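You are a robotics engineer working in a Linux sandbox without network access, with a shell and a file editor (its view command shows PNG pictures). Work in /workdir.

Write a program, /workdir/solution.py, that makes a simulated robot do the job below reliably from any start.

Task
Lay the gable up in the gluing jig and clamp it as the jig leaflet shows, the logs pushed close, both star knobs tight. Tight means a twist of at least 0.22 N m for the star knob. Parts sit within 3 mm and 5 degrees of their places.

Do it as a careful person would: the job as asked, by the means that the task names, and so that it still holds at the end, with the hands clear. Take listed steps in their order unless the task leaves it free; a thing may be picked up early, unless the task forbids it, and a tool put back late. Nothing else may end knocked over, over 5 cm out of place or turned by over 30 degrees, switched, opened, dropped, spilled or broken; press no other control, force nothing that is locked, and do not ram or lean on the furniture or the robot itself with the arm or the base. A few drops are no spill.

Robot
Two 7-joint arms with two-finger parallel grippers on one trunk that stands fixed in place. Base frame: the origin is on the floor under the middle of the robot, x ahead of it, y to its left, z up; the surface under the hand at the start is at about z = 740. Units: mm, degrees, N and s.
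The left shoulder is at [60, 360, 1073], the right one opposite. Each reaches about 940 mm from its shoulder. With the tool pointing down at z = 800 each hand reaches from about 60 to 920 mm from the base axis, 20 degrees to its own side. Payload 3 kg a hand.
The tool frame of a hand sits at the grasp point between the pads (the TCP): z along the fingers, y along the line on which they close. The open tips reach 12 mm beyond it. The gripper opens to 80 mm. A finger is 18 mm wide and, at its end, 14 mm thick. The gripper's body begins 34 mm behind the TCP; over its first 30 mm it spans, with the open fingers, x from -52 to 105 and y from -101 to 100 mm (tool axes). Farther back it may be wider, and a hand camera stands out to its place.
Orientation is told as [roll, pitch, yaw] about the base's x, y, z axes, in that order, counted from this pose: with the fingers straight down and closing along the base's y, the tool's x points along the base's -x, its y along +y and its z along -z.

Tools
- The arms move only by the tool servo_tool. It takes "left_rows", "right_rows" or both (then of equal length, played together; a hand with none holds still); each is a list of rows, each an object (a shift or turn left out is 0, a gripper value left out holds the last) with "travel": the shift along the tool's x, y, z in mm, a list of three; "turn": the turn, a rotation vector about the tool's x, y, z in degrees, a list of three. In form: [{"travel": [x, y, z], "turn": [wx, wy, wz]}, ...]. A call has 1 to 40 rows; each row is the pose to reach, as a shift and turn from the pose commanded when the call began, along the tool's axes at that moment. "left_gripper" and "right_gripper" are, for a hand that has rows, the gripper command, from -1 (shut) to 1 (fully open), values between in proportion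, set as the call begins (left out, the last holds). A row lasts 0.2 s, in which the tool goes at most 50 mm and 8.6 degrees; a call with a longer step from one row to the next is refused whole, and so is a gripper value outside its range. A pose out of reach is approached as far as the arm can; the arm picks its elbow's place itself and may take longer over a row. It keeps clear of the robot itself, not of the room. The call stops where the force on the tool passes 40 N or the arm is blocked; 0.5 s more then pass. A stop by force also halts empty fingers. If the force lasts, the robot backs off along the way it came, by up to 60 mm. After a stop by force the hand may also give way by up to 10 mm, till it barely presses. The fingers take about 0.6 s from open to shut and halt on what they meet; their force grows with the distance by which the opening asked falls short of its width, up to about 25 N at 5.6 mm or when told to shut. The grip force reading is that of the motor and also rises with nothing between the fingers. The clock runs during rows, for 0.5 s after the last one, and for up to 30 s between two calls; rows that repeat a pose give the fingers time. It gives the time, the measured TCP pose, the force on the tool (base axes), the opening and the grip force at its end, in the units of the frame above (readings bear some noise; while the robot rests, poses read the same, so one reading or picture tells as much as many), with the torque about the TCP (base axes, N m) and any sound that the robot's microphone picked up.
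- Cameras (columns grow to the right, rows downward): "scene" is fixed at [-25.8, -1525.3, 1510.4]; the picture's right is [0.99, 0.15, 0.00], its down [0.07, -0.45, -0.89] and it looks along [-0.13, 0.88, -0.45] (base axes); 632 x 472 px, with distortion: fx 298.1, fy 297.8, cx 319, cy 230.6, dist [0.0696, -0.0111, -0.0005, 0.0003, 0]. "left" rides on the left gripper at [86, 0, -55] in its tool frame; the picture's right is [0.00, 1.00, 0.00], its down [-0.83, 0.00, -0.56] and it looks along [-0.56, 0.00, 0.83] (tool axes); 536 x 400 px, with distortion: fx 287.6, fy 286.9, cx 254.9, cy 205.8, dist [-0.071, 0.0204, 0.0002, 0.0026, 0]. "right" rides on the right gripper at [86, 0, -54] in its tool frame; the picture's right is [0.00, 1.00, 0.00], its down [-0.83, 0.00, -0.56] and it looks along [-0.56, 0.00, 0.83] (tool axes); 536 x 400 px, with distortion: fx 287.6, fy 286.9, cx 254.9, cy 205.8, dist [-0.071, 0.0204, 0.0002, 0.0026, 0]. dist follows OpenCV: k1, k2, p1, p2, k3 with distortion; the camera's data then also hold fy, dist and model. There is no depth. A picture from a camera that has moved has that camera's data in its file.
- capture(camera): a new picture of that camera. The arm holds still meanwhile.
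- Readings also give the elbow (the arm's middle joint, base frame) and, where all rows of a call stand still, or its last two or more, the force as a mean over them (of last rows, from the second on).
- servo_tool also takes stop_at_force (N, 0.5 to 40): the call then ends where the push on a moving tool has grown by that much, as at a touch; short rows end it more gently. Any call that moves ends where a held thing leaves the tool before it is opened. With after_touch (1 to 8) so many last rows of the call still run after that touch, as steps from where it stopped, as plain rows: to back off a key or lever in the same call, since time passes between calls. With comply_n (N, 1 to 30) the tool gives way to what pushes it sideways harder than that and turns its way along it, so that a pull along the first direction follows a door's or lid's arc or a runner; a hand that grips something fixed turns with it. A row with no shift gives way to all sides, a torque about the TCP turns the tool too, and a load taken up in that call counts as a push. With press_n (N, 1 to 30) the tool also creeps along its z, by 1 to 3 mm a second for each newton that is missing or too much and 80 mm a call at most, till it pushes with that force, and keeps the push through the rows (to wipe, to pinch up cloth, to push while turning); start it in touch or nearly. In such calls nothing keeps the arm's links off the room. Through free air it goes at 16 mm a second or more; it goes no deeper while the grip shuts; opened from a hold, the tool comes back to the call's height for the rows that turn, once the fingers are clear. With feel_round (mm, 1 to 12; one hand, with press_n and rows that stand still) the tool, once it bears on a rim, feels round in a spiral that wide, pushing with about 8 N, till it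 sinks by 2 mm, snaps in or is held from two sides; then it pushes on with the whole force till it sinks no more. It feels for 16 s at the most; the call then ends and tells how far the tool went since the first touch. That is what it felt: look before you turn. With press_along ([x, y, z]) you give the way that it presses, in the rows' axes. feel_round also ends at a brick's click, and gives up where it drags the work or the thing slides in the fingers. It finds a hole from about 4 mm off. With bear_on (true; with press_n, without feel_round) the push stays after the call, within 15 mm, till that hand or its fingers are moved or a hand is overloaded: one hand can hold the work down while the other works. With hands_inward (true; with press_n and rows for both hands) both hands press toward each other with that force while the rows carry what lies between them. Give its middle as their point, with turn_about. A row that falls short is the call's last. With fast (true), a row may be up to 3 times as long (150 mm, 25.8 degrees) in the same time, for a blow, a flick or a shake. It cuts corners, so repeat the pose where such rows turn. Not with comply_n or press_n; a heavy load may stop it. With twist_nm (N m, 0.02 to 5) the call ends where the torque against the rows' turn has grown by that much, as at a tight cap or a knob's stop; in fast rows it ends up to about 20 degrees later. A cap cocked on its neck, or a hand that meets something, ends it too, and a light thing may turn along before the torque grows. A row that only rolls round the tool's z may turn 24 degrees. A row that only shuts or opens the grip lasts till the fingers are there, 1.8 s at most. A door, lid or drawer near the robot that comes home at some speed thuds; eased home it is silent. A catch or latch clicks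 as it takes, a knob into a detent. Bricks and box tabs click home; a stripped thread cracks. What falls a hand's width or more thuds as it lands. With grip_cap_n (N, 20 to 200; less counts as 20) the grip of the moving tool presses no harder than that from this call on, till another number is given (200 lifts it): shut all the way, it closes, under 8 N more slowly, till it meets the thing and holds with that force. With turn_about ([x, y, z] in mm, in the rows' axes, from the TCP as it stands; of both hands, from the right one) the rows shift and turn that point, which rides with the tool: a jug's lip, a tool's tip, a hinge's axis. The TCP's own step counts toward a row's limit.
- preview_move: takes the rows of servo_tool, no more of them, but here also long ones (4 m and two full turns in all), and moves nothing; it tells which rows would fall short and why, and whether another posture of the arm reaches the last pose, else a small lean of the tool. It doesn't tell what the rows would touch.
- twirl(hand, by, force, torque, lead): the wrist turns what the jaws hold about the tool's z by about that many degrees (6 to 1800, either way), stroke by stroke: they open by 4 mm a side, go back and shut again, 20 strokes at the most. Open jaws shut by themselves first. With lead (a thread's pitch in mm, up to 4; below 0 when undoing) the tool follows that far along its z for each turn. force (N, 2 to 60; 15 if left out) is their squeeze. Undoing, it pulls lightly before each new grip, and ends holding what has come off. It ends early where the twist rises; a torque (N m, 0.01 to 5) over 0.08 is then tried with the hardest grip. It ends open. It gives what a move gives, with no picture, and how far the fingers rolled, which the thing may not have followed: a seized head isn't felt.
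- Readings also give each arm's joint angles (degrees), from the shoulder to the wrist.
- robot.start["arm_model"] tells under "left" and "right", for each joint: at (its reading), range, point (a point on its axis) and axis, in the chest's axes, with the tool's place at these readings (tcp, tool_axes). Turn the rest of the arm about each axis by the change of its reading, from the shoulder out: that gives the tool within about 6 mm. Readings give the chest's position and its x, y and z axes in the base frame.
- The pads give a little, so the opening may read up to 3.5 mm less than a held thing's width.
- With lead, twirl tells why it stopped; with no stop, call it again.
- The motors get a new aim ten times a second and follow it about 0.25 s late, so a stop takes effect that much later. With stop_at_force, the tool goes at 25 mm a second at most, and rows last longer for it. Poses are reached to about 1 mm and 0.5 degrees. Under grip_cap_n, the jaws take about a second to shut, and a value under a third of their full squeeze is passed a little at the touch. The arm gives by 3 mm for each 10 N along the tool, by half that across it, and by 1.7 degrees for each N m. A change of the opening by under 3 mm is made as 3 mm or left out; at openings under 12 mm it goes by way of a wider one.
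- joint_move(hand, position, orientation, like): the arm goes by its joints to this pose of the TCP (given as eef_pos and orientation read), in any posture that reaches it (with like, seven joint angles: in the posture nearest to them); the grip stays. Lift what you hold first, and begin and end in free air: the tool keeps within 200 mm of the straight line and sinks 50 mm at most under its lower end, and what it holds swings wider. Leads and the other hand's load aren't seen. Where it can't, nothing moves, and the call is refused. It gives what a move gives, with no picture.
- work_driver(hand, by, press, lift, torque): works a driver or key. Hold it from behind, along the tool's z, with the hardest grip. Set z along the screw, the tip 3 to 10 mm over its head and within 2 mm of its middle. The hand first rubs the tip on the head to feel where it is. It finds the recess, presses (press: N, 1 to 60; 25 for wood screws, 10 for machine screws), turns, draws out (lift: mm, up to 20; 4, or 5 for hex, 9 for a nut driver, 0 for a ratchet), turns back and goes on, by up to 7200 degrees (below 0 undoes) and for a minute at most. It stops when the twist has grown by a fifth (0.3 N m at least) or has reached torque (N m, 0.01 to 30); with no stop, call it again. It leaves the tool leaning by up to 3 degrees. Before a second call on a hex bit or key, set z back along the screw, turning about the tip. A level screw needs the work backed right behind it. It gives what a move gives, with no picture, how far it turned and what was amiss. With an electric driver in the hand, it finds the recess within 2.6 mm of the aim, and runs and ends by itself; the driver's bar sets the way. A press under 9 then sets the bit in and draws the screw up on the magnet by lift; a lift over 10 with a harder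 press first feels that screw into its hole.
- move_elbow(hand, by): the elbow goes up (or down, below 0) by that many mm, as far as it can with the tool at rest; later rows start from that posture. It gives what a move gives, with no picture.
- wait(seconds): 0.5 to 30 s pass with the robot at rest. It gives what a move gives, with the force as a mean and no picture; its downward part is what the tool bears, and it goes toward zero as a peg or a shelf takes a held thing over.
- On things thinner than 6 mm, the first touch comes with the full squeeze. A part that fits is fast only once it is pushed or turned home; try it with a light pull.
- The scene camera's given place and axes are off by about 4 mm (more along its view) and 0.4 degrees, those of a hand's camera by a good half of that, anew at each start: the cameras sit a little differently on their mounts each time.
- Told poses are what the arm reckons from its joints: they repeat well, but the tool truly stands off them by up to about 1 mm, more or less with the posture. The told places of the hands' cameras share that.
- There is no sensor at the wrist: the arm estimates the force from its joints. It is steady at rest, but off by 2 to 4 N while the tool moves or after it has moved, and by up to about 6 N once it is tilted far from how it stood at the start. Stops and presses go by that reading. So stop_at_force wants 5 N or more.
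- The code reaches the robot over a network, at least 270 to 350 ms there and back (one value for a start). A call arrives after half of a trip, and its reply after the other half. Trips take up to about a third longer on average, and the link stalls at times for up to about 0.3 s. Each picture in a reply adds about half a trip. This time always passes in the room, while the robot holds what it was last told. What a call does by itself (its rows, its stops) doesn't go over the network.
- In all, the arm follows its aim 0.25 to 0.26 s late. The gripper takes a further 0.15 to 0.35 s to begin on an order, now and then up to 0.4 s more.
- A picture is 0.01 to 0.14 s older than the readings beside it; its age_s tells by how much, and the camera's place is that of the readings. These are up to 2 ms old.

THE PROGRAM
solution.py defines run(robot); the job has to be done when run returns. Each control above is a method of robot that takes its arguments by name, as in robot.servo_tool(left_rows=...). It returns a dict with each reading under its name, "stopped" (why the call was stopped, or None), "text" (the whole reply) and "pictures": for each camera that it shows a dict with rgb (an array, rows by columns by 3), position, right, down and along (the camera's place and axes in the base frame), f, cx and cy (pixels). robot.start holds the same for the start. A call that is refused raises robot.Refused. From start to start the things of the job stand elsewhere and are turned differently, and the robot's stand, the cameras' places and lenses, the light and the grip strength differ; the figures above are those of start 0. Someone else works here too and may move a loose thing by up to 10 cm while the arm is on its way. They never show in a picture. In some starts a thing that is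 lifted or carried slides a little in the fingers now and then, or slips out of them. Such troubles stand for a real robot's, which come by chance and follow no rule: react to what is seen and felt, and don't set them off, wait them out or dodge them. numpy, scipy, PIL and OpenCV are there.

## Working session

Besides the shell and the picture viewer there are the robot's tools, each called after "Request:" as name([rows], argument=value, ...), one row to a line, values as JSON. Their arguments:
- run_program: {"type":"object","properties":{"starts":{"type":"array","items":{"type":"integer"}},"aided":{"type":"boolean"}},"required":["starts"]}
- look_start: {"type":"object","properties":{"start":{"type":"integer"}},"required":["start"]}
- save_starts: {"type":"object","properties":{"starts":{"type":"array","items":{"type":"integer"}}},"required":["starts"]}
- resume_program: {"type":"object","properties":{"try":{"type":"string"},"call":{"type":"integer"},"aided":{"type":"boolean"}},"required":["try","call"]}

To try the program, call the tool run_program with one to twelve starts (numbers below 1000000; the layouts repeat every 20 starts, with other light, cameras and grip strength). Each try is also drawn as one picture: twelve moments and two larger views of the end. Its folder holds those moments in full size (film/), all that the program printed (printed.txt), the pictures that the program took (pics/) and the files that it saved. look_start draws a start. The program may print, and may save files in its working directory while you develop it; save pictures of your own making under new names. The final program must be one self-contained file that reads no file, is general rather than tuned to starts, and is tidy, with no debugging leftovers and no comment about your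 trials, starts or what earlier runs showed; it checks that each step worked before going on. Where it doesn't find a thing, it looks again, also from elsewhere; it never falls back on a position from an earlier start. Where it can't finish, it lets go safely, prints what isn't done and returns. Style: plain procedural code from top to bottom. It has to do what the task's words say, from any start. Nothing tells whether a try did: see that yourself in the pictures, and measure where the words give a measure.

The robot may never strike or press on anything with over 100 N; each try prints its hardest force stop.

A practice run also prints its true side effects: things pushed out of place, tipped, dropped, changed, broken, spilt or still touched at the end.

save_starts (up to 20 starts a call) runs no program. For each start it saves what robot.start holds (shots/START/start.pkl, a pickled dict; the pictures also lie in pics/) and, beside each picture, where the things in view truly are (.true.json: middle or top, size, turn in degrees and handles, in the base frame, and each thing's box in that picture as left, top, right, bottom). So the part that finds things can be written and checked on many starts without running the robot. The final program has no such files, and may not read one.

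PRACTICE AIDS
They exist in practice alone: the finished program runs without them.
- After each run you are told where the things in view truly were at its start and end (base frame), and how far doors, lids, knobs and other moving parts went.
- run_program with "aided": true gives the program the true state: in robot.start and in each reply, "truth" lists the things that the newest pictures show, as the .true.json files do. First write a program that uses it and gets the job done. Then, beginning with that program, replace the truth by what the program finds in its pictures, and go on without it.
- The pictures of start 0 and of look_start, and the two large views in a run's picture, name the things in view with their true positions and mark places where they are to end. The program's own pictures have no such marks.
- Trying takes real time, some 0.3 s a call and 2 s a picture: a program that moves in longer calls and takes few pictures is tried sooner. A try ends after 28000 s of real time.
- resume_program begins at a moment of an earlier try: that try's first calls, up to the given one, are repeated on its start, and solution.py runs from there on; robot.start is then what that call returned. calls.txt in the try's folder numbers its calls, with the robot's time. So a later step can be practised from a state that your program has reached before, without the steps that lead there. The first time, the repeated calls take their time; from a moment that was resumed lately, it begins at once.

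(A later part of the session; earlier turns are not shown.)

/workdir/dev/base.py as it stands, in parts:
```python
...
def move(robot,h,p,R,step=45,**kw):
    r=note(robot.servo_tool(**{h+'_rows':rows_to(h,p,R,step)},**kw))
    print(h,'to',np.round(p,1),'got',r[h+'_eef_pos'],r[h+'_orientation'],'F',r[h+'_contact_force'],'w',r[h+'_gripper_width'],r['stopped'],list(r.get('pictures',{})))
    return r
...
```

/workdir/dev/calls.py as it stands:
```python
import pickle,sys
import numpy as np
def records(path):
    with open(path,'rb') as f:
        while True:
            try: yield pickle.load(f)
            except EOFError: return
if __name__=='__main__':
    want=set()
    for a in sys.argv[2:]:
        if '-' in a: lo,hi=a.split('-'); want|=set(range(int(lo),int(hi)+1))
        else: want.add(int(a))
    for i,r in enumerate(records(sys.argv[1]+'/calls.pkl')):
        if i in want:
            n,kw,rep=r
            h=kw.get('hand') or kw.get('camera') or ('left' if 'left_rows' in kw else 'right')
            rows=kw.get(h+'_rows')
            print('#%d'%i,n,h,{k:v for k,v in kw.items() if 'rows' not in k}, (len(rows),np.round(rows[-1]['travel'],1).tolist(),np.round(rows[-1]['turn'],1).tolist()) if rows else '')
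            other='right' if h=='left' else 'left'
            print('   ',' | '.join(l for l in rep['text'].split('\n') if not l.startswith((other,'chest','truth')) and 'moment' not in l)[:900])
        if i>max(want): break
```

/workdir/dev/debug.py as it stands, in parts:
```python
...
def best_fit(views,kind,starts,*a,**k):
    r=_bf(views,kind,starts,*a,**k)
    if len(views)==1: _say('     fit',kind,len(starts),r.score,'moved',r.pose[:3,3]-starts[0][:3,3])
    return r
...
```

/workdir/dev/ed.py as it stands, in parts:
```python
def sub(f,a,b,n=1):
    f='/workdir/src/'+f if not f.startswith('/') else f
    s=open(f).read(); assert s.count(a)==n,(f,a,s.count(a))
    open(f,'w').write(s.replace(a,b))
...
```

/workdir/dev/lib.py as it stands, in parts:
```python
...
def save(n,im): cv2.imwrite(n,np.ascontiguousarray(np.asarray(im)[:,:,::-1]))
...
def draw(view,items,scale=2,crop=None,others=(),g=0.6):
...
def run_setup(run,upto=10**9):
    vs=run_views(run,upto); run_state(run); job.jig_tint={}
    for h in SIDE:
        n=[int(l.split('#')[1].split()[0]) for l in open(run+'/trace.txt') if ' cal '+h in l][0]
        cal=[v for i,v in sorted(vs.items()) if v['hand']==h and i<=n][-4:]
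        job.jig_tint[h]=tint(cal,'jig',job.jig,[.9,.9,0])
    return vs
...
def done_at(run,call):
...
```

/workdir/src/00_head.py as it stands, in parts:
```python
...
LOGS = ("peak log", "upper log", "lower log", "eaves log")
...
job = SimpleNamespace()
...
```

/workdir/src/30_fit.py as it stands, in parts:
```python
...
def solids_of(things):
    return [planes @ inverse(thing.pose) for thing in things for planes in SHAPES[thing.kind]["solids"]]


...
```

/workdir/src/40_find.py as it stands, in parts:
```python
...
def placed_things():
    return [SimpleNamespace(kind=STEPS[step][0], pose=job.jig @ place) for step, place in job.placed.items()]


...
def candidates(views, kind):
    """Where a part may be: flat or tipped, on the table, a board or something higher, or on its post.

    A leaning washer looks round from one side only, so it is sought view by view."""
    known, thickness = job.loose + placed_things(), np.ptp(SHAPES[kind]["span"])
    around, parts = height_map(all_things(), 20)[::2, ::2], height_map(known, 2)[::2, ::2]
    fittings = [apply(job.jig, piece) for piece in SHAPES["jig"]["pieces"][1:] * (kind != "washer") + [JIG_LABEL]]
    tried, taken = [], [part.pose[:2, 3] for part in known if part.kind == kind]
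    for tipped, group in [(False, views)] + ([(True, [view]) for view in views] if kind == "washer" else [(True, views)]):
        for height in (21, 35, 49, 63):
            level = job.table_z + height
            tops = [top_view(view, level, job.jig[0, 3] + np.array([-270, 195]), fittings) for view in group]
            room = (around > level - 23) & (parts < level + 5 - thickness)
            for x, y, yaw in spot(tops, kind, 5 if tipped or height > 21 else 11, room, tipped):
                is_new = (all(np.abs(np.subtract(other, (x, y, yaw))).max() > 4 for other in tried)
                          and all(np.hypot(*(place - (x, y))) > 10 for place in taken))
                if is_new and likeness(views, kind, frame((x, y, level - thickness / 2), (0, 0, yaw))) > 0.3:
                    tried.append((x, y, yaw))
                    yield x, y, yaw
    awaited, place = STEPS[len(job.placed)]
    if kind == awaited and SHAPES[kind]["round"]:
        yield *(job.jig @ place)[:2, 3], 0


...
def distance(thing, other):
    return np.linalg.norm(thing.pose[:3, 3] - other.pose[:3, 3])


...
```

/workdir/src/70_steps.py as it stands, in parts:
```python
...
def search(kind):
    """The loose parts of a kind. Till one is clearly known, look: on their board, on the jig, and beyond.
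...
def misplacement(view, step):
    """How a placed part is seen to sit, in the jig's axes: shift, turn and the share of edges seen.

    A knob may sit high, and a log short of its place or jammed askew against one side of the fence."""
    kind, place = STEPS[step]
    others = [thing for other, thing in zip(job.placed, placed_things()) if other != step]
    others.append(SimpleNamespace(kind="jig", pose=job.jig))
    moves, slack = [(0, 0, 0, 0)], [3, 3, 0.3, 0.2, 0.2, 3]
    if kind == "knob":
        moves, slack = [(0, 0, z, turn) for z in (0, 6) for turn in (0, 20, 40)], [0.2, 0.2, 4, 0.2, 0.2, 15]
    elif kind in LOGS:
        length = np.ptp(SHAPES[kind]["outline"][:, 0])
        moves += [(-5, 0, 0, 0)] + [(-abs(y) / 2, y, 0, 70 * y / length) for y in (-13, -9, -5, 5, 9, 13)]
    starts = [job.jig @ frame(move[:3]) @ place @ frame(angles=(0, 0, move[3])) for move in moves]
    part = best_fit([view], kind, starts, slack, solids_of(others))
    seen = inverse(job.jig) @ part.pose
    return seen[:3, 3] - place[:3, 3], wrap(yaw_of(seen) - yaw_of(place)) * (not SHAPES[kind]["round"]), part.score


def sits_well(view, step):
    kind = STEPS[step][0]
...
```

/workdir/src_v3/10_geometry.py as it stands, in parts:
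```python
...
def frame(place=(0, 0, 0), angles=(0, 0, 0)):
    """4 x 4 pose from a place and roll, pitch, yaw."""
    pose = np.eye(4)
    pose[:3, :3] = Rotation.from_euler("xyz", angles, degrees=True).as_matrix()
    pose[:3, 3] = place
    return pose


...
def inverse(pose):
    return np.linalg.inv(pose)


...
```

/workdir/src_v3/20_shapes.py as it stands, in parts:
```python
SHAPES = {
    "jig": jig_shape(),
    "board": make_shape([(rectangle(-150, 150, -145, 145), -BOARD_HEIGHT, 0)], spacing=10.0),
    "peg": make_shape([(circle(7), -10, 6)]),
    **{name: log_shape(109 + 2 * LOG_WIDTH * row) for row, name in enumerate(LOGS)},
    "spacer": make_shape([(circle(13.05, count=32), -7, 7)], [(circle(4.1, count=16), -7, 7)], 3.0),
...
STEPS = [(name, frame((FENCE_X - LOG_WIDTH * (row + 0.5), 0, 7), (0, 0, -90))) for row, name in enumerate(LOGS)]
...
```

```bash
cd /workdir && cat src/50_plan.py src/60_move.py src/80_run.py
```

```text
# ---------------------------------------------------------------- planning

def shoulder_of(hand):
    return SHOULDER * [1, SIDE[hand], 1]


def stretch(hand, tool):
    """How far the arm has to stretch for a tool pose; its last joint sits 88 mm off the tool's axis."""
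    wrist = apply(tool, WRIST_PLACE) - shoulder_of(hand)
    along = wrist @ tool[:3, 2]
    return np.hypot(along, np.linalg.norm(wrist - along * tool[:3, 2]) - 88)


def strain(hand, tool):
    """The aim that gives a tool pose, and how awkward that is for the arm (infinite if out of reach)."""
    x, y, _ = tool[:3, 3] - shoulder_of(hand)
    bearing = np.degrees(np.arctan2(y, x))
    middle = bearing - 45 * SIDE[hand]
    aim = aim_of(tool, middle)
    length = stretch(hand, tool)
    from_other_arm = np.linalg.norm((apply(tool, WRIST_PLACE) - shoulder_of(hand) * [1, -1, 1])[:2])
    if not NEAREST < length < FARTHEST or from_other_arm < 200:
        return aim, np.inf
    near_a_limit = max(length - FARTHEST + 15, NEAREST + 20 - length, 235 - from_other_arm, 0)
    return aim, (0.004 * abs(aim[5] - bearing) + 0.12 * max(abs(aim[5] - middle) - 145, 0) + 0.02 * abs(bearing)
                 + 0.1 * near_a_limit + 0.03 * tilt_of(tool @ FINGERS_DOWN))


def within_reach(hand, aim):
    """The aim, drawn toward the shoulder as far as needed."""
    aim = np.array(aim, float)
    while stretch(hand, tool_frame(aim)) > FARTHEST - 10:
        aim[:2] += 0.02 * (shoulder_of(hand)[:2] - aim[:2])
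    return aim


def eased(hand, aim):
    """The aim, with the hand leant away from the shoulder as far as the elbow needs."""
    axis = np.cross([0, 0, 1], aim[:3] - shoulder_of(hand))
    lean = Rotation.from_rotvec(axis / np.linalg.norm(axis) * 0.5, degrees=True).as_matrix()
    tool = tool_frame(aim)
    while stretch(hand, tool) < NEAREST and tool[2, 2] < -0.5:
        tool[:3, :3] = lean @ tool[:3, :3]
    return aim_of(tool, aim[5])


def camera_aim(hand, place, pitch):
    """The aim that puts the hand's camera at a place, looking forward and down."""
    aim = np.r_[0, 0, 0, 0, pitch, 0.0]
    aim[:3] = place - apply(tool_frame(aim), CAMERA_PLACE)
    return within_reach(hand, aim)


def hand_points(opening):
    """Points on the undersides of the fingers, the gripper's body, its camera and the wrist."""
    def patch(x0, x1, y0, y1, z, step):
        xs, ys = (np.linspace(a, b, int(np.ceil((b - a) / step)) + 1) for a, b in ((x0, x1), (y0, y1)))
        return [[x, y, z] for x in xs for y in ys]

    inner = opening / 2
    finger = (patch(-9, 9, inner, inner + FINGER_THICKNESS, 12, 3.5) + patch(-9, 9, inner + 15, inner + 15, 2, 6)
              + patch(-10, 10, inner + 17, inner + 17, -6, 5) + patch(-11, 11, inner + 22, inner + 27, -18, 6))
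    body = (patch(-21, 21, -103, 103, -31, 7) + patch(-54, -25, -21, 21, -40, 7) + patch(70, 110, -46, 46, -44, 8)
            + patch(-62, 62, -62, 62, -110, 62) + patch(-75, 75, -75, 75, -220, 75))
    return np.vstack([finger, np.array(finger) * [1, -1, 1], body])


def rise_needed(heights, points):
    return max(float(np.max(height_at(heights, points) + 1.0 - points[:, 2])), 0.0)


def intrusion(points):
    """How far points reach into the room behind the jig where the leaflets lean back."""
    beyond = points[:, 0] - 0.72 * (points[:, 2] - job.table_z) - job.bench[0] - LEAFLET_X
    return float(np.max(beyond * ~job.no_leaflet[map_cells(points)[0]], initial=0))


def on_edge(kind, pose):
    return not SHAPES[kind]["round"] and abs(pose[2, 1]) > 0.8


def tipping_way(pose):
    """The level direction in which a log on its edge must fall to turn its short side away from the robot."""
    return np.sign(pose[2, 1] * pose[0, 2]) * pose[:3, 2] * [1, 1, 0]


def grips(part):
    """Ways to take a part: tool poses, each with the line that the pads are to cover and a cost."""
    shape = SHAPES[part.kind]
    foot, top = shape["span"]
    pose = part.pose @ frame((0, 0, (foot + top) / 2))
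    width, half = np.ptp(shape["outline"][:, 1]), (top - foot) / 2
    if on_edge(part.kind, pose):
        pose, width, half = pose @ frame(angles=(-90 * np.sign(pose[2, 1]), 0, 0)), 2 * half, width / 2
    leaning = tilt_of(pose) > 5
    pitches = (0, 12, -12, 24, -24) + tuple(range(-180, 180, 12) if leaning else ())
    for rank, offset in enumerate(GRIP_AT[part.kind]):
        line = apply(pose, np.linspace([offset, 0, -half], [offset, 0, half], 15))
        for spin in range(0, 360, 15 if shape["round"] else 180):
            for pitch in set(pitches):
                for roll in (0,) if shape["round"] else (0, -5, 5, -10, 10, -15, 15):
                    tool = pose @ frame((offset, 0, 0), (roll, pitch, spin)) @ frame((0, 0, 8)) @ FINGERS_DOWN
                    askew, stays_tipped = abs(roll) + min(abs(pitch), 30), max(pitch - 28, -50 - pitch, 0)
                    if tool[2, 2] < -0.6:
                        yield tool, line, width, 0.7 * rank + 0.1 * askew + 0.3 * stays_tipped


def held_pose(kind, tool, pose):
    """A part's pose in the tool frame once the pads have centred it and squared it up."""
    held = inverse(tool) @ pose
    held[1, 3] = 0.0
    if SHAPES[kind]["round"]:
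        across = np.array([0.0, 1.0, 0.0]) - held[1, 2] * held[:3, 2]
    else:
        across = held[:3, 1 + np.argmax(np.abs(held[1, 1:3]))]
    across = across * np.sign(across[1]) / np.linalg.norm(across)
    held[:3, :3] = Rotation.align_vectors([[0, 1, 0]], [across])[0].as_matrix() @ held[:3, :3]
    return held


def plan_placing(hand, kind, held, place, heights):
    """The best aim for holding a part at its place, and its cost (infinite if there is none)."""
    best = None, np.inf
    if kind == "knob" and held[2, 2] > -np.cos(np.radians(5)):
        return best
    points = hand_points(np.ptp(SHAPES[kind]["outline"][:, 1]) + 7)
    may_drop = 7 if kind == "washer" else 2
    for spin in range(0, 360, 15) if SHAPES[kind]["round"] else [0]:
        tool = place @ frame(angles=(0, 0, spin)) @ inverse(held)
        aim, cost = strain(hand, tool)
        cost += 0.6 * intrusion(apply(tool, points))
        if cost < best[1] and tool[2, 2] < -0.75 and rise_needed(heights, apply(tool, points)) < may_drop:
            best = aim, cost
    return best


def apart(tool, other):
    """How much two poses of the hand differ, at its grasp point, camera or wrist."""
    marks = [np.zeros(3), CAMERA_PLACE, WRIST_PLACE]
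    return np.linalg.norm(apply(tool, marks) - apply(other, marks), axis=1).max()


def plan_grasp(part, step, hands=tuple(SIDE)):
    """The best way to take a part, counting how it can then be put in its place; None if there is none."""
    others = all_things(but=part)
    rooms = [(7.0, height_map(others, 4), 0.0), (2.5, height_map(others, 1), 2.5)]
    options = []
    for ideal, line, width, cost in grips(part):
        for gap, heights, cramped in rooms:
            points = apply(ideal, hand_points(width + 2 * gap))
            tool = frame((0, 0, rise_needed(heights, points))) @ ideal
            x, _, z = apply(inverse(tool), line).T
            covered = np.mean((np.abs(x) < 8.5) & (z > -5.5) & (z < 12))
            for hand in hands if covered > 0.05 and intrusion(points) < 6 + 8 * job.drags else ():
                aim, awkward = strain(hand, tool)
                total = cost + cramped + awkward + 25 * max(0.7 - covered, 0) + 0.6 * intrusion(points)
                total += sum(max(6 - apart(tool, failed.tool) / 20, 0)
                             for failed in job.failed_grasps if failed.hand == hand)
                options.append(SimpleNamespace(hand=hand, aim=aim, tool=tool, width=width, opening=width + 2 * gap,
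                                               shallow=covered < 0.35, cost=total))
    best, heights = None, height_map(others, 1)
    for option in sorted(options, key=lambda option: option.cost):
        if option.cost >= (np.inf if best is None else best.cost):
            break
        held = held_pose(part.kind, option.tool, part.pose)
        option.cost += min(plan_placing(option.hand, part.kind, held, set_down_pose(step), heights)[1], 14)
        if best is None or option.cost < best.cost:
            best = option
    return best


def plan_drag(part):
    """For a hemmed-in part: a hand, its aim on the part's top, and the shift that brings it into the open."""
    others = all_things(but=part)
    heights, surroundings = height_map(others, 0), height_map(others, 20)
    points = apply(part.pose, SHAPES[part.kind]["points"])
    foot, top = points[:, 2].min(), points[:, 2].max()

    def hindrance(shift):
        blocked = np.mean([height_at(heights, points + share * shift) > foot + 3 for share in (0.3, 0.6, 1)])
        off_the_table = part.pose[0, 3] + shift[0] < job.bench[0] - 30 and shift[0] < 0
        crowded = np.mean(height_at(surroundings, points + shift) > foot + 3)
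        return 5 * blocked + crowded + off_the_table + intrusion(points + shift + [70, 0, 0]) / 15

    shift = min(np.c_[circle(30.0), np.zeros(24)], key=hindrance)
    options = []
    for hand in SIDE:
        for turn in range(0, 360, 30):
            tool = tool_frame(np.r_[part.pose[:2, 3] + 0.1 * shift[:2], top + 12, 0, 0, yaw_of(part.pose) + turn])
            aim, cost = strain(hand, tool)
            room = apply(tool, hand_points(0))
            options.append((cost + rise_needed(heights, room) + intrusion(room) + (turn % 180 != 90), hand, aim))
    cost, hand, aim = min(options, key=lambda option: option[0])
    if cost == np.inf:
        raise Mishap(f"the {part.kind} is out of reach")
    return hand, aim, shift


def set_down_pose(step):
    """Where a step's part is let go: a log short of its place, to leave room for the finger."""
    kind, place = STEPS[step]
    return job.jig @ frame((-23 * (kind in LOGS), 0, 0)) @ place


def plan_setting_aside(hand, kind, held):
    """The aim that stands a held part as upright as can be on the bench, between the boards."""
    heights = height_map(all_things(), 10)
    shape, options = SHAPES[kind], []
    points = hand_points(np.ptp(shape["outline"][:, 1]) + 20)
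    for y in (0, -40, 40, -80, 80, -120, 120):
        for yaw in (0, 90, -90) if shape["round"] else (90, -90):
            for pitch in range(-30, 54, 3):
                tool = tool_frame([0, 0, 0, 0, pitch, yaw])
                pose = tool @ held
                corners = apply(pose, shape["corners"]) - [*pose[:2, 3], 0]
                shift = frame(job.bench + [-8 - pose[0, 3], y - pose[1, 3], -corners[:, 2].min()])
                drop = max(rise_needed(heights, apply(shift @ tool, points)),
                           rise_needed(heights, apply(shift @ pose, shape["points"])) - 1)
                aim, cost = strain(hand, frame((0, 0, drop)) @ shift @ tool)
                slant = tilt_of(pose) if shape["round"] else np.degrees(np.arcsin(abs(pose[2, 0])))
                astray = max(np.abs(corners[:, 1] + y).max() - 150, 0)
                options.append((cost + 0.2 * slant + drop + astray + 0.01 * abs(y), aim))
    return min(options, key=lambda option: option[0])[1]
# ---------------------------------------------------------------- moving and looking

def told_aim(hand):
    """The hand's pose as read, with the yaw counted on through the wrist's whole range."""
    aim = np.r_[job.reply[f"{hand}_eef_pos"], job.reply[f"{hand}_orientation"]].astype(float)
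    joints = job.reply[f"{hand}_joint angles"]
    near = (joints[6] - joints[0] - joints[2]) * SIDE[hand]
    aim[5] = near + wrap(aim[5] - near)
    return aim


def opening_of(hand):
    return job.reply[f"{hand}_gripper_width"]


def raised(aim, by):
    return np.asarray(aim, float) + [0, 0, by, 0, 0, 0]


def play(hand, aims, opening=None, **options):
    """Send one call of rows through the aims, and tell whether it was stopped."""
    back = inverse(tool_frame(job.aim[hand]))
    steps = [back @ tool_frame(aim) for aim in aims]
    options[f"{hand}_rows"] = [{"travel": step[:3, 3].tolist(),
                                "turn": Rotation.from_matrix(step[:3, :3]).as_rotvec(degrees=True).tolist()}
                               for step in steps]
    if opening is not None:
        options[f"{hand}_gripper"] = float(np.clip(opening / 40 - 1, -1, 1))
    job.reply = job.robot.servo_tool(**options)
    error = told_aim(hand) - aims[-1]
    ran_freely = not job.reply["stopped"] and "press_n" not in options
    job.aim[hand] = aims[-1] + 0.2 * error if ran_freely and np.abs(error).max() < 2.5 else told_aim(hand)
    if job.held and opening is None and opening_of(hand) < job.held.width - 5:
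        kind, job.held = job.held.kind, None
        raise Mishap(f"the {kind} slipped out of the fingers")
    if ran_freely and np.abs(error).max() > 5:
        raise Shortfall(f"the {hand} arm did not get there")
    return bool(job.reply["stopped"])


def rows_between(start, goal, pace, turn):
    """How many rows a move takes, with so much shift and turn in each."""
    roll, pitch, yaw = np.abs(goal - start)[3:]
    return int(np.ceil(max(np.linalg.norm((goal - start)[:3]) / pace, np.hypot(roll + yaw, pitch) / turn, 1)))


def glide(hand, *goals, opening=None, pace=45.0):
    """Move through free air, easing into and out of each goal."""
    aims, here = [job.aim[hand]], job.aim[hand]
    for goal in goals:
        if np.abs(goal - here).max() > 0.05 or len(aims) == 1:
            shares = np.r_[0.5, np.ones(rows_between(here, goal, pace, 7.5) - 1), 0.5]
            for share in np.cumsum(shares) / shares.sum():
                aim = eased(hand, here + (goal - here) * share)
                aims += list(np.linspace(aims[-1], aim, rows_between(aims[-1], aim, 48, 8) + 1)[1:])
        here = goal
    for first in range(1, len(aims), 40):
        if play(hand, aims[first:first + 40], opening if first == 1 else None):
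            raise Mishap(f"the {hand} hand was stopped on its way: {job.reply['stopped'][:90]}")


def creep(hand, *goals, pace=2.0):
    """Move slowly through the goals till something is touched, and tell whether it was."""
    aims, here = [], job.aim[hand]
    for goal in goals:
        aims += list(np.linspace(here, goal, rows_between(here, goal, pace, 2) + 1)[1:])
        here = goal
    return any(play(hand, aims[first:first + 40], stop_at_force=TOUCH_FORCE) for first in range(0, len(aims), 40))


def set_jaws(hand, opening):
    play(hand, [job.aim[hand]], opening)


def travel(hand, goal, opening=None):
    """Rise clear of everything, cross over, turning well away from the leaflets, and come down."""
    level = TRAVEL_Z
    for aim in (job.aim[hand], goal) if job.held else ():
        corners = apply(tool_frame(aim) @ job.held.pose, SHAPES[job.held.kind]["corners"])
        level = max(level, aim[2] - corners[:, 2].min() + job.table_z + 88)
    ends = [np.r_[aim[:2], max(aim[2], level), aim[3:]] for aim in (job.aim[hand], goal)]
    if abs(ends[0][5] - ends[1][5]) > 15:
        ends[1:1] = [np.r_[min(aim[0], job.bench[0] + 235 + 0.7 * (aim[2] - TRAVEL_Z)), aim[1:]] for aim in ends]
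    glide(hand, *ends, goal, opening=opening)


def parking_aim(hand):
    return np.array([380.0, 760.0 * SIDE[hand], 1100.0, 0, 0, 20.0 * SIDE[hand]])


def park(hand):
    travel(hand, parking_aim(hand), 80)


def unwind(hand):
    """Lift the hand high, and bring an arm that has run into a limit back to its first posture."""
    parked = parking_aim(hand)
    with suppress(Shortfall):
        glide(hand, within_reach(hand, raised(job.aim[hand], parked[2] - job.aim[hand][2])))
    if job.aim[hand][2] > TRAVEL_Z + 60:
        job.reply = job.robot.joint_move(hand=hand, position=parked[:3].tolist(), orientation=parked[3:].tolist(),
                                         like=list(job.robot.start[f"{hand}_joint angles"]))
        job.aim[hand] = told_aim(hand)


def use(hand):
    """Make room for this hand by parking the other one."""
    if job.hand not in (None, hand):
        park(job.hand)
    job.hand = hand


def look(hand):
    picture = job.robot.capture(camera=hand)["pictures"][hand]
    return make_view(picture, hand, tool_frame(told_aim(hand)), opening_of(hand))


def look_from(hand, aim):
    with suppress(Shortfall):
        travel(hand, within_reach(hand, aim), 80)
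    return look(hand)
# ---------------------------------------------------------------- the job

def start_job(robot):
    job.robot, job.reply = robot, robot.start
    job.aim = {hand: told_aim(hand) for hand in SIDE}
    job.mount = {hand: np.eye(4) for hand in SIDE}
    job.hand = job.held = job.jig = None
    job.table_z, job.jig_level, job.jig_tint, job.jig_lost = TABLE_Z, {}, {}, False
    job.bench = np.array([400.0, 0.0, TABLE_Z])
    job.boards, job.pegs, job.loose, job.placed = {}, [], [], {}
    job.no_leaflet = np.zeros(len(np.arange(*MAP_Y)), bool)
    job.failed_grasps, job.doubted, job.drags, job.poor_searches = [], [], 0, 0


def get_bearings():
    """Find the jig and calibrate both cameras on it. The bench is the free table before the jig."""
    job.hand = "left"
    for hand in ("right", "left"):
        use(hand)
        if hand == "right":
            find_jig(hand)
            job.bench[:2] = job.jig[:2, 3] - [150, 0]
        calibrate(hand)
    job.table_z = job.bench[2] = np.mean(list(job.jig_level.values())) - JIG_HEIGHT


def recover(trouble):
    """After a mishap: free the hand, get clear, and forget where the loose parts were."""
    hand = job.hand
    if job.held:
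        with suppress(Shortfall):
            glide(hand, raised(job.aim[hand], 25), pace=10)
    elif job.aim[hand][2] < TRAVEL_Z - 5:
        with suppress(Shortfall):
            let_go(hand, 8)
    if isinstance(trouble, Shortfall):
        unwind(hand)
    if job.held:
        set_aside(hand)
    else:
        job.loose = []
    if job.jig_lost:
        find_jig(hand)
        job.jig_lost = False


def do_next_step(after_mishap):
    if len(job.jig_level) < len(SIDE):
        get_bearings()
    step = len(job.placed)
    if not (after_mishap and is_on_its_post(job.hand, step)):
        put(take(step), step)
    elif STEPS[step][0] == "knob":
        tighten_again(job.hand, step)
    else:
        job.placed[step] = STEPS[step][1]
    if step in job.placed:
        check(job.hand, step)


def withdraw(trouble):
    """Put down whatever is still held and take the hand out of the way."""
    for _ in range(3):
        try:
            if trouble:
                recover(trouble)
            park(job.hand)
            return
        except (Mishap, job.robot.Refused) as mishap:
            trouble = mishap


def run(robot):
    start_job(robot)
    trouble, done, tries = None, 0, 0
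    while done < len(STEPS) and tries < TRIES_PER_STEP:
        try:
            if trouble:
                recover(trouble)
            do_next_step(after_mishap=bool(trouble))
            trouble = None
        except (Mishap, robot.Refused) as mishap:
            print(f"Setback: {mishap}")
            trouble = mishap
        tries += 1
        if len(job.placed) > done:
            done, tries, job.drags, job.poor_searches = done + 1, 0, 0, 0
    withdraw(trouble)
    missing = [kind for kind, _ in STEPS[len(job.placed):]]
    print("Not done: " + ", ".join(missing) if missing else "The gable is laid up and clamped.")
```

```bash
cd /workdir && cat dev/t_chk2.py && cat dev/lib.py && cat dev/reg.sh && cat dev/debug.py && cat dev/build.py
```

```text
exec(open('dev/lib.py').read())
import re,collections
R=collections.defaultdict(list)
runs=sorted(sum([glob.glob('runs/%s*'%p) for p in sys.argv[2:]],[]))[int(sys.argv[1])::2]
for run in runs:
    try: vs=run_setup(run,400)
    except Exception as e: print(run,e); continue
    seen=set(); held=None
    for l in open(run+'/trace.txt'):
        n=int(l.split('#')[1].split()[0])
        if n>400: break
        if '  jig ' in l: j=eval(re.search(r'jig (\[.*?\])',l)[1]); job.jig=frame(j[:3],j[3:])
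        m=re.search(r'CHECK (\w+ log)',l)
        if m and n in vs and (n,m[1]) not in seen:
            seen.add((n,m[1])); s=LOGS.index(m[1]); done=max(done_at(run,n),s+1)
            job.placed={k:STEPS[k][1] for k in range(done)}
            sh,t,sc=misplacement(vs[n],s); R['chk'].append((sc,np.linalg.norm(sh[:2]),sh[0],abs(t)))
            if not sits_well(vs[n],s) or np.linalg.norm(sh[:2])>1.8: print(run[5:],n,m[1],done,np.round(sh,1),round(t,1),round(sc,2),'| old',l.split('log')[1].strip(),[(q['centre'],q['yaw']) for q in vs[n]['truth'] if m[1].split()[0] in q['name'] and 'size' in q],j[:2])
        m=re.search(r'TOOK (\w+ ?\w*) (\[.*?\]) w',l)
        if m: p=eval(m[2]); held=SimpleNamespace(kind=m[1].strip(),pose=frame(p[:3],p[3:]))
        m=re.search(r'held (\[.*?\]) world (\[.*?\]) (\[.*\])',l)
        if m and n in vs and eval(m[3]):
            job.held=held; look=lambda h:vs[n]; look_at_held('x'); w=(vs[n]['tool']@held.pose)[:3,3]
            t=min(eval(m[3]),key=lambda t:np.linalg.norm(t[0]-w)); e=w-t[0]; e0=np.array(eval(m[2])[:3])-t[0]
            R['held'].append((np.linalg.norm(e[:2]),np.linalg.norm(e0[:2]),abs(e[2]),abs(e0[2])))
            if np.abs(e-e0).max()>1.2: print(run[5:],n,'HELD',held.kind,'new',np.round(e,1),'old',np.round(e0,1))
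for k,a in R.items(): print(k,len(a),np.round(np.percentile(a,[0,5,50,95,100],axis=0).T,2).tolist())
import glob,pickle,sys,os
import numpy as np, cv2
for _f in sorted(glob.glob('/workdir/src/[0-8]*.py')):
    exec(compile(open(_f).read(),_f,'exec'))
if 'job' not in globals(): job=SimpleNamespace()
job.mount={'left':np.eye(4),'right':np.eye(4)}; job.poor_searches=int(os.environ.get('POOR',0))
def load(n): return pickle.load(open(n,'rb'))
def save(n,im): cv2.imwrite(n,np.ascontiguousarray(np.asarray(im)[:,:,::-1]))
def gam(im,g=0.6): return (255*(np.clip(im,0,255)/255.)**g).astype(np.uint8)
def V(path,hand=None):
    p=load(path); hand=hand or ('right' if 'right' in os.path.basename(path) else 'left')
    v=make_view(p,hand,tool_frame(p['tool']),p['width']); v['truth']=p.get('truth'); v['name']=path; return v
def draw(view,items,scale=2,crop=None,others=(),g=0.6):
    im=cv2.resize(gam(view['image'],g),None,fx=scale,fy=scale,interpolation=cv2.INTER_CUBIC)
    for kind,pose in items:
        idx=visible_edges(view,kind,pose,others)
        for u in project(view,apply(pose,SHAPES[kind]['points'][idx])):
            u=(u+.5)*scale-.5; cv2.circle(im,(int(round(u[0])),int(round(u[1]))),0 if scale<3 else 1,(0,255,0),-1)
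    if crop:
        u=(project(view,items[0][1][:3,3])+.5)*scale-.5; im=cv2.getRectSubPix(im,crop,(float(round(u[0])),float(round(u[1]))))
    return im[::-1,::-1].copy()
def six(p): return np.round(np.r_[p[:3,3],Rotation.from_matrix(p[:3,:3]).as_euler('xyz',degrees=True)],2)
np.set_printoptions(suppress=True,linewidth=200)
sys.path.insert(0,'/workdir/dev')
from calls import records
def run_views(run,upto=10**9):
    """call number -> view, for the captures of a run (with the truth that came with them)."""
    out={}
    for i,r in enumerate(records(run+'/calls.pkl')):
        if i>upto: break
        if i==0: job.reply=r; continue
        n,kw,rep=r
        if n=='capture':
            h=kw['camera']; v=make_view(rep['pictures'][h],h,tool_frame(told_aim(h)),opening_of(h)); v['truth']=rep.get('truth'); v['name']=(run,i); out[i]=v
        elif 'left_eef_pos' in rep: job.reply=rep
    return out
def run_state(run):
    import re
    job.jig_level={}
    for l in open(run+'/trace.txt'):
        m=re.search(r' cal (\w+) (\[.*?\]) (\[.*?\])',l)
        if m:
            j,mt=eval(m[2]),eval(m[3]); job.mount[m[1]]=frame(mt[:3],mt[3:]); job.jig=frame(j[:3],j[3:]); job.jig_level[m[1]]=j[2]
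    job.table_z=np.mean(list(job.jig_level.values()))-21
    job.bench=np.r_[job.jig[:2,3]-[150,0],job.table_z]
    job.boards, job.pegs, job.loose, job.placed = {}, [], [], {}
    job.failed_grasps, job.doubted, job.drags, job.no_leaflet = [], [], 0, np.zeros(1520,bool)
def run_setup(run,upto=10**9):
    vs=run_views(run,upto); run_state(run); job.jig_tint={}
    for h in SIDE:
        n=[int(l.split('#')[1].split()[0]) for l in open(run+'/trace.txt') if ' cal '+h in l][0]
        cal=[v for i,v in sorted(vs.items()) if v['hand']==h and i<=n][-4:]
        job.jig_tint[h]=tint(cal,'jig',job.jig,[.9,.9,0])
    return vs
KINDS=LOGS[::-1]+CLAMP_PARTS
def load_set(f):
    d=load(f)
    for v in d['views']: v['image']=v['image'].astype(np.float32)
    job.mount=d['mount']; job.jig=d['jig']; job.table_z=d['table_z']; job.jig_tint=d['tint']
    job.bench=np.r_[job.jig[:2,3]-[150,0],job.table_z]
    job.boards,job.pegs,job.loose,job.placed,job.doubted,job.failed_grasps={},[],[],{},[],[]
    parts=[]; job.drags, job.no_leaflet = 0, np.zeros(1520,bool)
    for t in d['truth']:
        k=[k for k in KINDS if all(w in t['name'] for w in k.split())]
        if not k or 'size' not in t: continue
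        k=k[0]; c=np.array(t['centre'],float)
        st=[s for s,(n,p) in enumerate(STEPS) if n==k and np.linalg.norm((job.jig@p)[:3,3]-c)<4]
        if st: job.placed[st[0]]=STEPS[st[0]][1]; continue
        n=0
        for v in d['views']:
            if in_picture(v,project(v,c),15) and not any(hidden_by(pl,c[None],camera_of(v)[:3,3])[0] for pl in v['fingers']): n+=1
        parts.append(SimpleNamespace(kind=k,centre=c,yaw=t['yaw'],tilt=t['tilt'],nviews=n))
    return d['views'],parts
def prep(f):
    f=f if '/' in f else 'dev/set/%s.pkl'%f
    views,parts=load_set(f)
    side=1 if views[0]['hand']=='left' else -1
    off=np.mean([v['camera'][1,3] for v in views])-job.jig[1,3]
    far=abs(off)>150
    for s in (1,-1): job.boards[s]=SimpleNamespace(kind='board',pose=frame((job.jig[0,3]-20,job.jig[1,3]+305*s,job.table_z+9)))
    find_open_table(views)
    stress=os.path.basename(f)[:3] not in ('008','009','010','015')
    if stress:
        # logs of earlier steps that are out of view count as placed
        later=[s for s in job.placed]+[4 for q in parts if q.kind in CLAMP_PARTS and abs(q.centre[1]-job.jig[1,3])<140]
        n=int(os.path.basename(f)[:-4].split('_')[-1])
        done=done_at('runs/'+os.path.basename(f)[:12],n)
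        job.placed={s:STEPS[s][1] for s in range(done)}
    kinds=LOGS[::-1] if side>0 else CLAMP_PARTS
    want=STEPS[len(job.placed)][0] if stress else None
    if want: kinds=(kinds if far else ())+(want,)*(not far or want not in kinds)
    elif not far: kinds=tuple({q.kind for q in parts if abs(q.centre[1]-job.jig[1,3])<170}) or ('peak log',)
    return views,parts,kinds,off
import json
def pic_views(run,numbers,opening=80):
    """views from a final-build run's pictures; the tool's pose is derived from the camera's."""
    s=load(glob.glob('/workdir/shots/*/start.pkl')[0]); out={}
    for n in numbers:
        f=glob.glob(f'{run}/pics/{n:03d}_*.png')[0]; h='left' if 'left' in f else 'right'
        p=json.load(open(f[:-3]+'json')); p['rgb']=cv2.imread(f)[:,:,::-1]
        ref=make_view(s['pictures'][h],h,np.eye(4),80)['camera']; t=tool_frame(np.r_[s[h+'_eef_pos'],s[h+'_orientation']])
        cam=make_view(p,h,np.eye(4),80)['camera']
        out[n]=make_view(p,h,cam@inverse(ref)@t,opening); out[n]['name']=(run,n)
    return out
def pic_numbers(run): return sorted(int(os.path.basename(f).split('_')[0]) for f in glob.glob(run+'/pics/*.png') if not os.path.basename(f).startswith('000'))
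def pic_setup(run,J):
    ns=pic_numbers(run); vs=pic_views(run,ns[:14]); job.jig=frame((*J,761)); job.jig_level={}; job.jig_tint={}
    for h in ('right','left'):
        cal=[v for n,v in vs.items() if v['hand']==h]; cal=cal[1:5] if h=='right' else cal[:4]
        job.mount[h]=np.eye(4)
        pose=fit(cal,'jig',job.jig,[3,3,1,.1,.1,2],spans=(12,12,8,8,6,6,4,4,2.5,2.5,1.5,1.5),mount_slack=[2,2,5,.4,.4,.4])
        job.jig=pose; job.jig_level[h]=pose[2,3]; job.jig_tint[h]=tint(cal,'jig',pose,[.9,.9,0])
    job.table_z=np.mean(list(job.jig_level.values()))-21; job.bench=np.r_[job.jig[:2,3]-[150,0],job.table_z]
    job.boards, job.pegs, job.loose, job.placed = {}, [], [], {}
    job.failed_grasps, job.doubted, job.drags, job.no_leaflet = [], [], 0, np.zeros(1520,bool)

def done_at(run,call):
    done=0; armed=False
    for l in open(run+'/trace.txt'):
        if int(l.split('#')[1].split()[0])>call or done==12: break
        if ' TOOK ' in l: armed=STEPS[done][0] in LOGS
        if 'MISHAP' in l or 'ASIDE' in l: armed=False
        if 'thread True' in l: armed=True
        if armed and ' CHECK '+STEPS[done][0] in l: done+=1; armed=False
    return min(done,11)
#!/bin/bash
# usage: reg.sh OUT patterns...
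cd /workdir; export OMP_NUM_THREADS=1 OPENBLAS_NUM_THREADS=1
o=$1; shift
python dev/t_set.py 0 "$@" > /tmp/r0.txt 2>&1 & python dev/t_set.py 1 "$@" > /tmp/r1.txt 2>&1; wait
sort -V /tmp/r0.txt /tmp/r1.txt > $o
awk '{t+=$3; n+=$4} END {print NR" sets, found "n", "t" s"}' $o
for k in MISS FALSE BAD; do echo -n "$k $(grep -o $k $o | wc -l) "; done; echo


# ======================= DEBUG =======================
import pickle, time, functools
_LOG = []
def _six(p): return np.round(np.r_[p[:3,3],Rotation.from_matrix(p[:3,:3]).as_euler('xyz',degrees=True)],1).tolist()
def _say(*a):
    with open('trace.txt','a') as f: print('%4.0f #%d'%(job.reply['t'],len(_LOG)),*[np.round(x,1).tolist() if isinstance(x,np.ndarray) else (round(float(x),2) if isinstance(x,(float,np.floating)) else x) for x in a],file=f)
class _Rec:
    def __init__(s,r): s.r=r; s.start=r.start; s.Refused=r.Refused
    def __getattr__(s,n):
        def f(**kw):
            r=getattr(s.r,n)(**kw); _LOG.append(n)
            with open('calls.pkl','ab') as fh: pickle.dump((n,kw,dict(r)),fh)
            if r.get('stopped') or n=='twirl':
                h=kw.get('hand') or ('left' if 'left_rows' in kw else 'right')
                _say('   stop',n,r[h+'_eef_pos'],'F',r[h+'_contact_force'],'w',r[h+'_gripper_width'],(r.get('stopped') or '')[:110],[l for l in r['text'].split('\n') if l.startswith(('stops','fingers','sound','heard'))])
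            elif 'out of reach' in r.get('text',''): _say('   SHORT',[l for l in r['text'].split('\n') if 'out of reach' in l])
            elif 'sound' in r.get('text',''): _say('   sound',[l for l in r['text'].split('\n') if 'sound' in l])
            if r.get('truth'): job.truth=r['truth']
            return r
        return f
def _tr(kind):
    return [(t['centre'],t['yaw'],t['tilt']) for t in getattr(job,'truth',[]) if all(w in t['name'] for w in kind.split()) and 'size' in t and 'leaflet' not in t['name']]
def _wrap(name,after):
    g=globals()[name]
    def f(*a,**k):
        try: r=g(*a,**k)
        except Mishap as e:
            if not hasattr(e,'said'): e.said=1; _say('MISHAP in',name,e)
            raise
        after(r,*a); return r
    globals()[name]=f
_wrap('find_jig',lambda r,h:_say('jig',_six(job.jig)))
_wrap('calibrate',lambda r,h:_say('cal',h,_six(job.jig),_six(job.mount[h])))
_wrap('find_parts',lambda r,*a:_say('  loose',' | '.join('%s %s %.2f'%(p.kind.split()[0],np.round(_six(p.pose)).astype(int).tolist(),p.score) for p in job.loose).replace(', ',',')))
_wrap('look_closer',lambda r,h,p:_say('closer',p.kind,_six(p.pose),p.score,_tr(p.kind)))
_wrap('plan_grasp',lambda r,p,*a:_say('grasp',p.kind,r.hand,r.aim,'open',r.opening,'cost',r.cost,'shallow'*bool(r.shallow)) if len(a)>1 and r else None)
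_wrap('take',lambda r,s:_say('TOOK',job.held.kind,_six(job.held.pose),'w',job.held.width))
_wrap('look_at_held',lambda r,h:_say('held',_six(job.held.pose),'world',_six(r['tool']@job.held.pose),_tr(job.held.kind)))
_wrap('follow_jig',lambda r,*a:_say('  jig',_six(job.jig),_tr('jig')))
_wrap('misplacement',lambda r,v,s:_say('CHECK',STEPS[s][0],*r))
_wrap('thread_on',lambda r,h,s,a:_say('thread',r,told_aim(h),a))
_wrap('set_aside',lambda r,h:_say('ASIDE',[(p.kind,_six(p.pose),round(p.score,2)) for p in job.loose[-1:]]))
_wrap('plan_drag',lambda r,p:_say('DRAG',p.kind,*r))
_wrap('unwind',lambda r,h:_say('UNWOUND',job.reply[h+'_joint angles']))
_wrap('push_again',lambda r,h,s,v:_say('PUSHED AGAIN',s))
_wrap('tighten_again',lambda r,h,s:_say('TIGHTENED AGAIN',s))
for _n in ('put','check','recover','do_next_step'): _wrap(_n,lambda *a:None)
_bf=best_fit
def best_fit(views,kind,starts,*a,**k):
    r=_bf(views,kind,starts,*a,**k)
    if len(views)==1: _say('     fit',kind,len(starts),r.score,'moved',r.pose[:3,3]-starts[0][:3,3])
    return r
_run=run
def run(robot):
    with open('calls.pkl','wb') as fh: pickle.dump(dict(robot.start),fh)
    open('trace.txt','w').close()
    _run(_Rec(robot)); _say('END cpu',time.process_time())
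import glob,sys
s='\n\n'.join(open(f).read().rstrip('\n')+'\n' for f in sorted(glob.glob('/workdir/src/*.py')))
if 'final' not in sys.argv: s+=open('/workdir/dev/debug.py').read()
for a in sys.argv[1:]:
    if a.endswith('.py'): s+='\n'+open(a).read()
compile(s,'solution.py','exec'); open('/workdir/solution.py','w').write(s); print(s.count('\n'),'lines')
```

```bash
cd /workdir && export OMP_NUM_THREADS=1 OPENBLAS_NUM_THREADS=1 && cat > /tmp/e.py <<'EOF'
exec(open('dev/ed.py').read())
sub('70_steps.py','''    moves, slack = [(0, 0, 0, 0)], [3, 3, 0.3, 0.2, 0.2, 3]
    if kind == "knob":
        moves, slack = [(0, 0, z, turn) for z in (0, 6) for turn in (0, 20, 40)], [0.2, 0.2, 4, 0.2, 0.2, 15]
    elif kind in LOGS:
        length = np.ptp(SHAPES[kind]["outline"][:, 0])
        moves += [(-5, 0, 0, 0)] + [(-abs(y) / 2, y, 0, 70 * y / length) for y in (-13, -9, -5, 5, 9, 13)]
    starts = [job.jig @ frame(move[:3]) @ place @ frame(angles=(0, 0, move[3])) for move in moves]
    part = best_fit([view], kind, starts, slack, solids_of(others))
    seen = inverse(job.jig) @ part.pose
''','''    moves, slack = [(0, 0, 0, 0)], [3, 3, 0.3, 0.2, 0.2, 3]
    if kind == "knob":
        moves, slack = [(0, 0, z, turn) for z in (0, 6) for turn in (0, 20, 40)], [0.2, 0.2, 4, 0.2, 0.2, 15]
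    elif kind in LOGS:
        length = np.ptp(SHAPES[kind]["outline"][:, 0])
        moves += [(-5, 0, 0, 0)] + [(-abs(y) / 2, y, 0, 70 * y / length) for y in (-13, -9, -5, 5, 9, 13)]
    starts = [job.jig @ frame(move[:3]) @ place @ frame(angles=(0, 0, move[3])) for move in moves]
    fits = [best_fit([view], kind, [start], slack, solids_of(others)) for start in starts]
    if kind in LOGS:
        fits[1:] = [other for other in fits[1:] if distance(other, fits[0]) > 2.5]
    part = max(fits, key=lambda part: part.score)
    seen = inverse(job.jig) @ part.pose
''')
sub('40_find.py','''    for tipped, group in [(False, views)] + ([(True, [view]) for view in views] if kind == "washer" else [(True, views)]):
''','''    groups = [[view] for view in views] if kind == "washer" else [views]
    for tipped, group in [(False, views)] + [(True, group) for group in groups]:
''')
EOF
python /tmp/e.py; (python dev/t_chk2.py 0 010 015 023 025 > /tmp/c0.txt 2>&1 & python dev/t_chk2.py 1 010 015 023 025 > /tmp/c1.txt 2>&1; wait); cat /tmp/c0.txt /tmp/c1.txt | grep -v HELD | cut -c1-220
```

```text
010_start133 139 eaves log 5 [-1.8  2.6  0. ] 0.9 0.6 | old [-0.2, 0.2, 0.0] 0.14 0.58 [([460.0, -31.0, 768.0], -90.0)] [520.5, -31.8]
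010_start133 154 eaves log 6 [-1.8  2.4  0. ] 0.9 0.6 | old [-0.3, -0.0, 0.0] 0.05 0.58 [([460.0, -31.0, 768.0], -90.0)] [520.2, -31.8]
023_start186 305 eaves log 10 [-2.2 -1.8  0. ] -0.6 0.58 | old [-0.8, -0.0, 0.0] 0.13 0.6 [([410.0, 120.0, 768.0], -90.0)] [470.5, 119.2]
023_start188 191 eaves log 5 [-1.7  2.9  0. ] 1.2 0.5 | old [-0.1, -0.1, -0.0] -0.05 0.5 [([410.0, -30.0, 768.0], -90.0)] [470.8, -29.6]
023_start190 170 eaves log 5 [-1.7 -2.1 -0. ] -0.6 0.57 | old [-0.1, -0.1, -0.0] -0.1 0.57 [([560.0, 20.0, 768.0], -90.0)] [620.5, 20.2]
held 254 [[0.04, 0.17, 0.6, 1.23, 1.61], [0.0, 0.18, 0.63, 1.29, 2.97], [0.0, 0.05, 0.55, 2.17, 5.6], [0.0, 0.0, 0.6, 2.2, 5.6]]
chk 138 [[0.47, 0.53, 0.66, 0.72, 0.76], [0.06, 0.11, 0.43, 1.01, 3.34], [-2.24, -0.88, -0.03, 0.35, 0.5], [0.0, 0.01, 0.09, 0.53, 1.15]]
010_start125 132 eaves log 5 [-1.8 -2.3  0. ] -0.8 0.65 | old [-0.3, -0.3, -0.0] 0.14 0.5 [([410.0, 69.0, 768.0], -90.0)] [470.1, 69.9]
010_start139 166 eaves log 6 [-2.6  1.9 -0. ] 0.4 0.68 | old [-2.0, -0.7, 0.1] -0.47 0.61 [([455.0, 20.0, 768.0], -92.0)] [516.2, 19.1]
015_start142 128 eaves log 5 [-1.4  2.3  0.1] 1.2 0.56 | old [0.1, 0.0, -0.0] 0.01 0.52 [([460.0, 70.0, 768.0], -90.0)] [520.2, 69.6]
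015_start142 190 eaves log 9 [-1.7 -2.4  0. ] -1.2 0.5 | old [-0.2, 0.1, -0.0] 0.03 0.46 [([460.0, 70.0, 768.0], -90.0)] [520.6, 69.9]
015_start142 205 eaves log 10 [-1.8 -2.7  0. ] -1.2 0.48 | old [-0.3, 0.1, -0.0] 0.18 0.51 [([460.0, 70.0, 768.0], -90.0)] [520.7, 69.9]
015_start156 136 eaves log 4 [-1.5  2.5  0.1] 1.2 0.61 | old [-0.4, -0.2, 0.0] -0.18 0.59 [([560.0, -30.0, 768.0], -90.0)] [620.6, -29.8]
023_start187 188 eaves log 4 [-1.4  1.9  0.1] 0.9 0.57 | old [-0.1, -0.3, 0.0] -0.01 0.53 [([510.0, 20.0, 768.0], 90.0)] [570.0, 20.2]
023_start189 196 eaves log 4 [-1.7  2.5  0. ] 1.2 0.5 | old [-0.1, -0.3, -0.0] -0.08 0.49 [([560.0, 69.0, 768.0], -90.0)] [620.6, 71.0]
023_start193 363 eaves log 6 [-1.3 -0.6 -0. ] -0.2 0.76 | old [-1.3, -0.4, -0.0] -0.24 0.76 [([456.0, -31.0, 768.0], -92.0)] [517.4, -31.0]
025_start208 97 lower log 3 [-4.7  7.5  0. ] 3.2 0.79 | old [-1.2, 1.5, -0.0] 0.86 0.41 [([426.0, -22.0, 768.0], -87.0)] [470.4, -29.6]
025_start208 141 eaves log 5 [-1.6  3.4  0. ] 1.7 0.61 | old [-0.1, 0.4, 0.0] 0.78 0.56 [([410.0, -29.0, 768.0], -89.0)] [469.4, -29.5]
held 233 [[0.06, 0.17, 0.6, 1.37, 2.09], [0.0, 0.2, 0.63, 1.41, 8.61], [0.01, 0.07, 0.69, 1.84, 4.02], [0.0, 0.1, 0.7, 1.9, 3.4]]
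chk 129 [[0.47, 0.54, 0.66, 0.72, 0.79], [0.06, 0.14, 0.46, 2.92, 8.89], [-4.7, -1.56, -0.12, 0.31, 0.45], [0.0, 0.01, 0.11, 1.05, 3.18]]
```

```bash
cd /workdir && export OMP_NUM_THREADS=1 OPENBLAS_NUM_THREADS=1 && cat > /tmp/t.py <<'EOF'
exec(open('dev/lib.py').read())
import re
ims=[]
for run,N in (('runs/010_start133',139),('runs/015_start156',136)):
    vs=run_setup(run,N+1)
    for l in open(run+'/trace.txt'):
        n=int(l.split('#')[1].split()[0])
        if n>N: break
        if '  jig ' in l: j=eval(re.search(r'jig (\[.*?\])',l)[1]); job.jig=frame(j[:3],j[3:])
    job.placed={k:STEPS[k][1] for k in range(max(done_at(run,N),4))}
    v=vs[N]; sh,t,sc=misplacement(v,3)
    others=solids_of([th for o,th in zip(job.placed,placed_things()) if o!=3]+[SimpleNamespace(kind='jig',pose=job.jig)])
    p=job.jig@frame(sh)@STEPS[3][1]@frame(angles=(0,0,t))
    ims.append(draw(v,[('eaves log',p)],3,(1300,420),others))
save('/tmp/a.png',np.vstack(ims))
EOF
python /tmp/t.py
```

```text
(no output)
```

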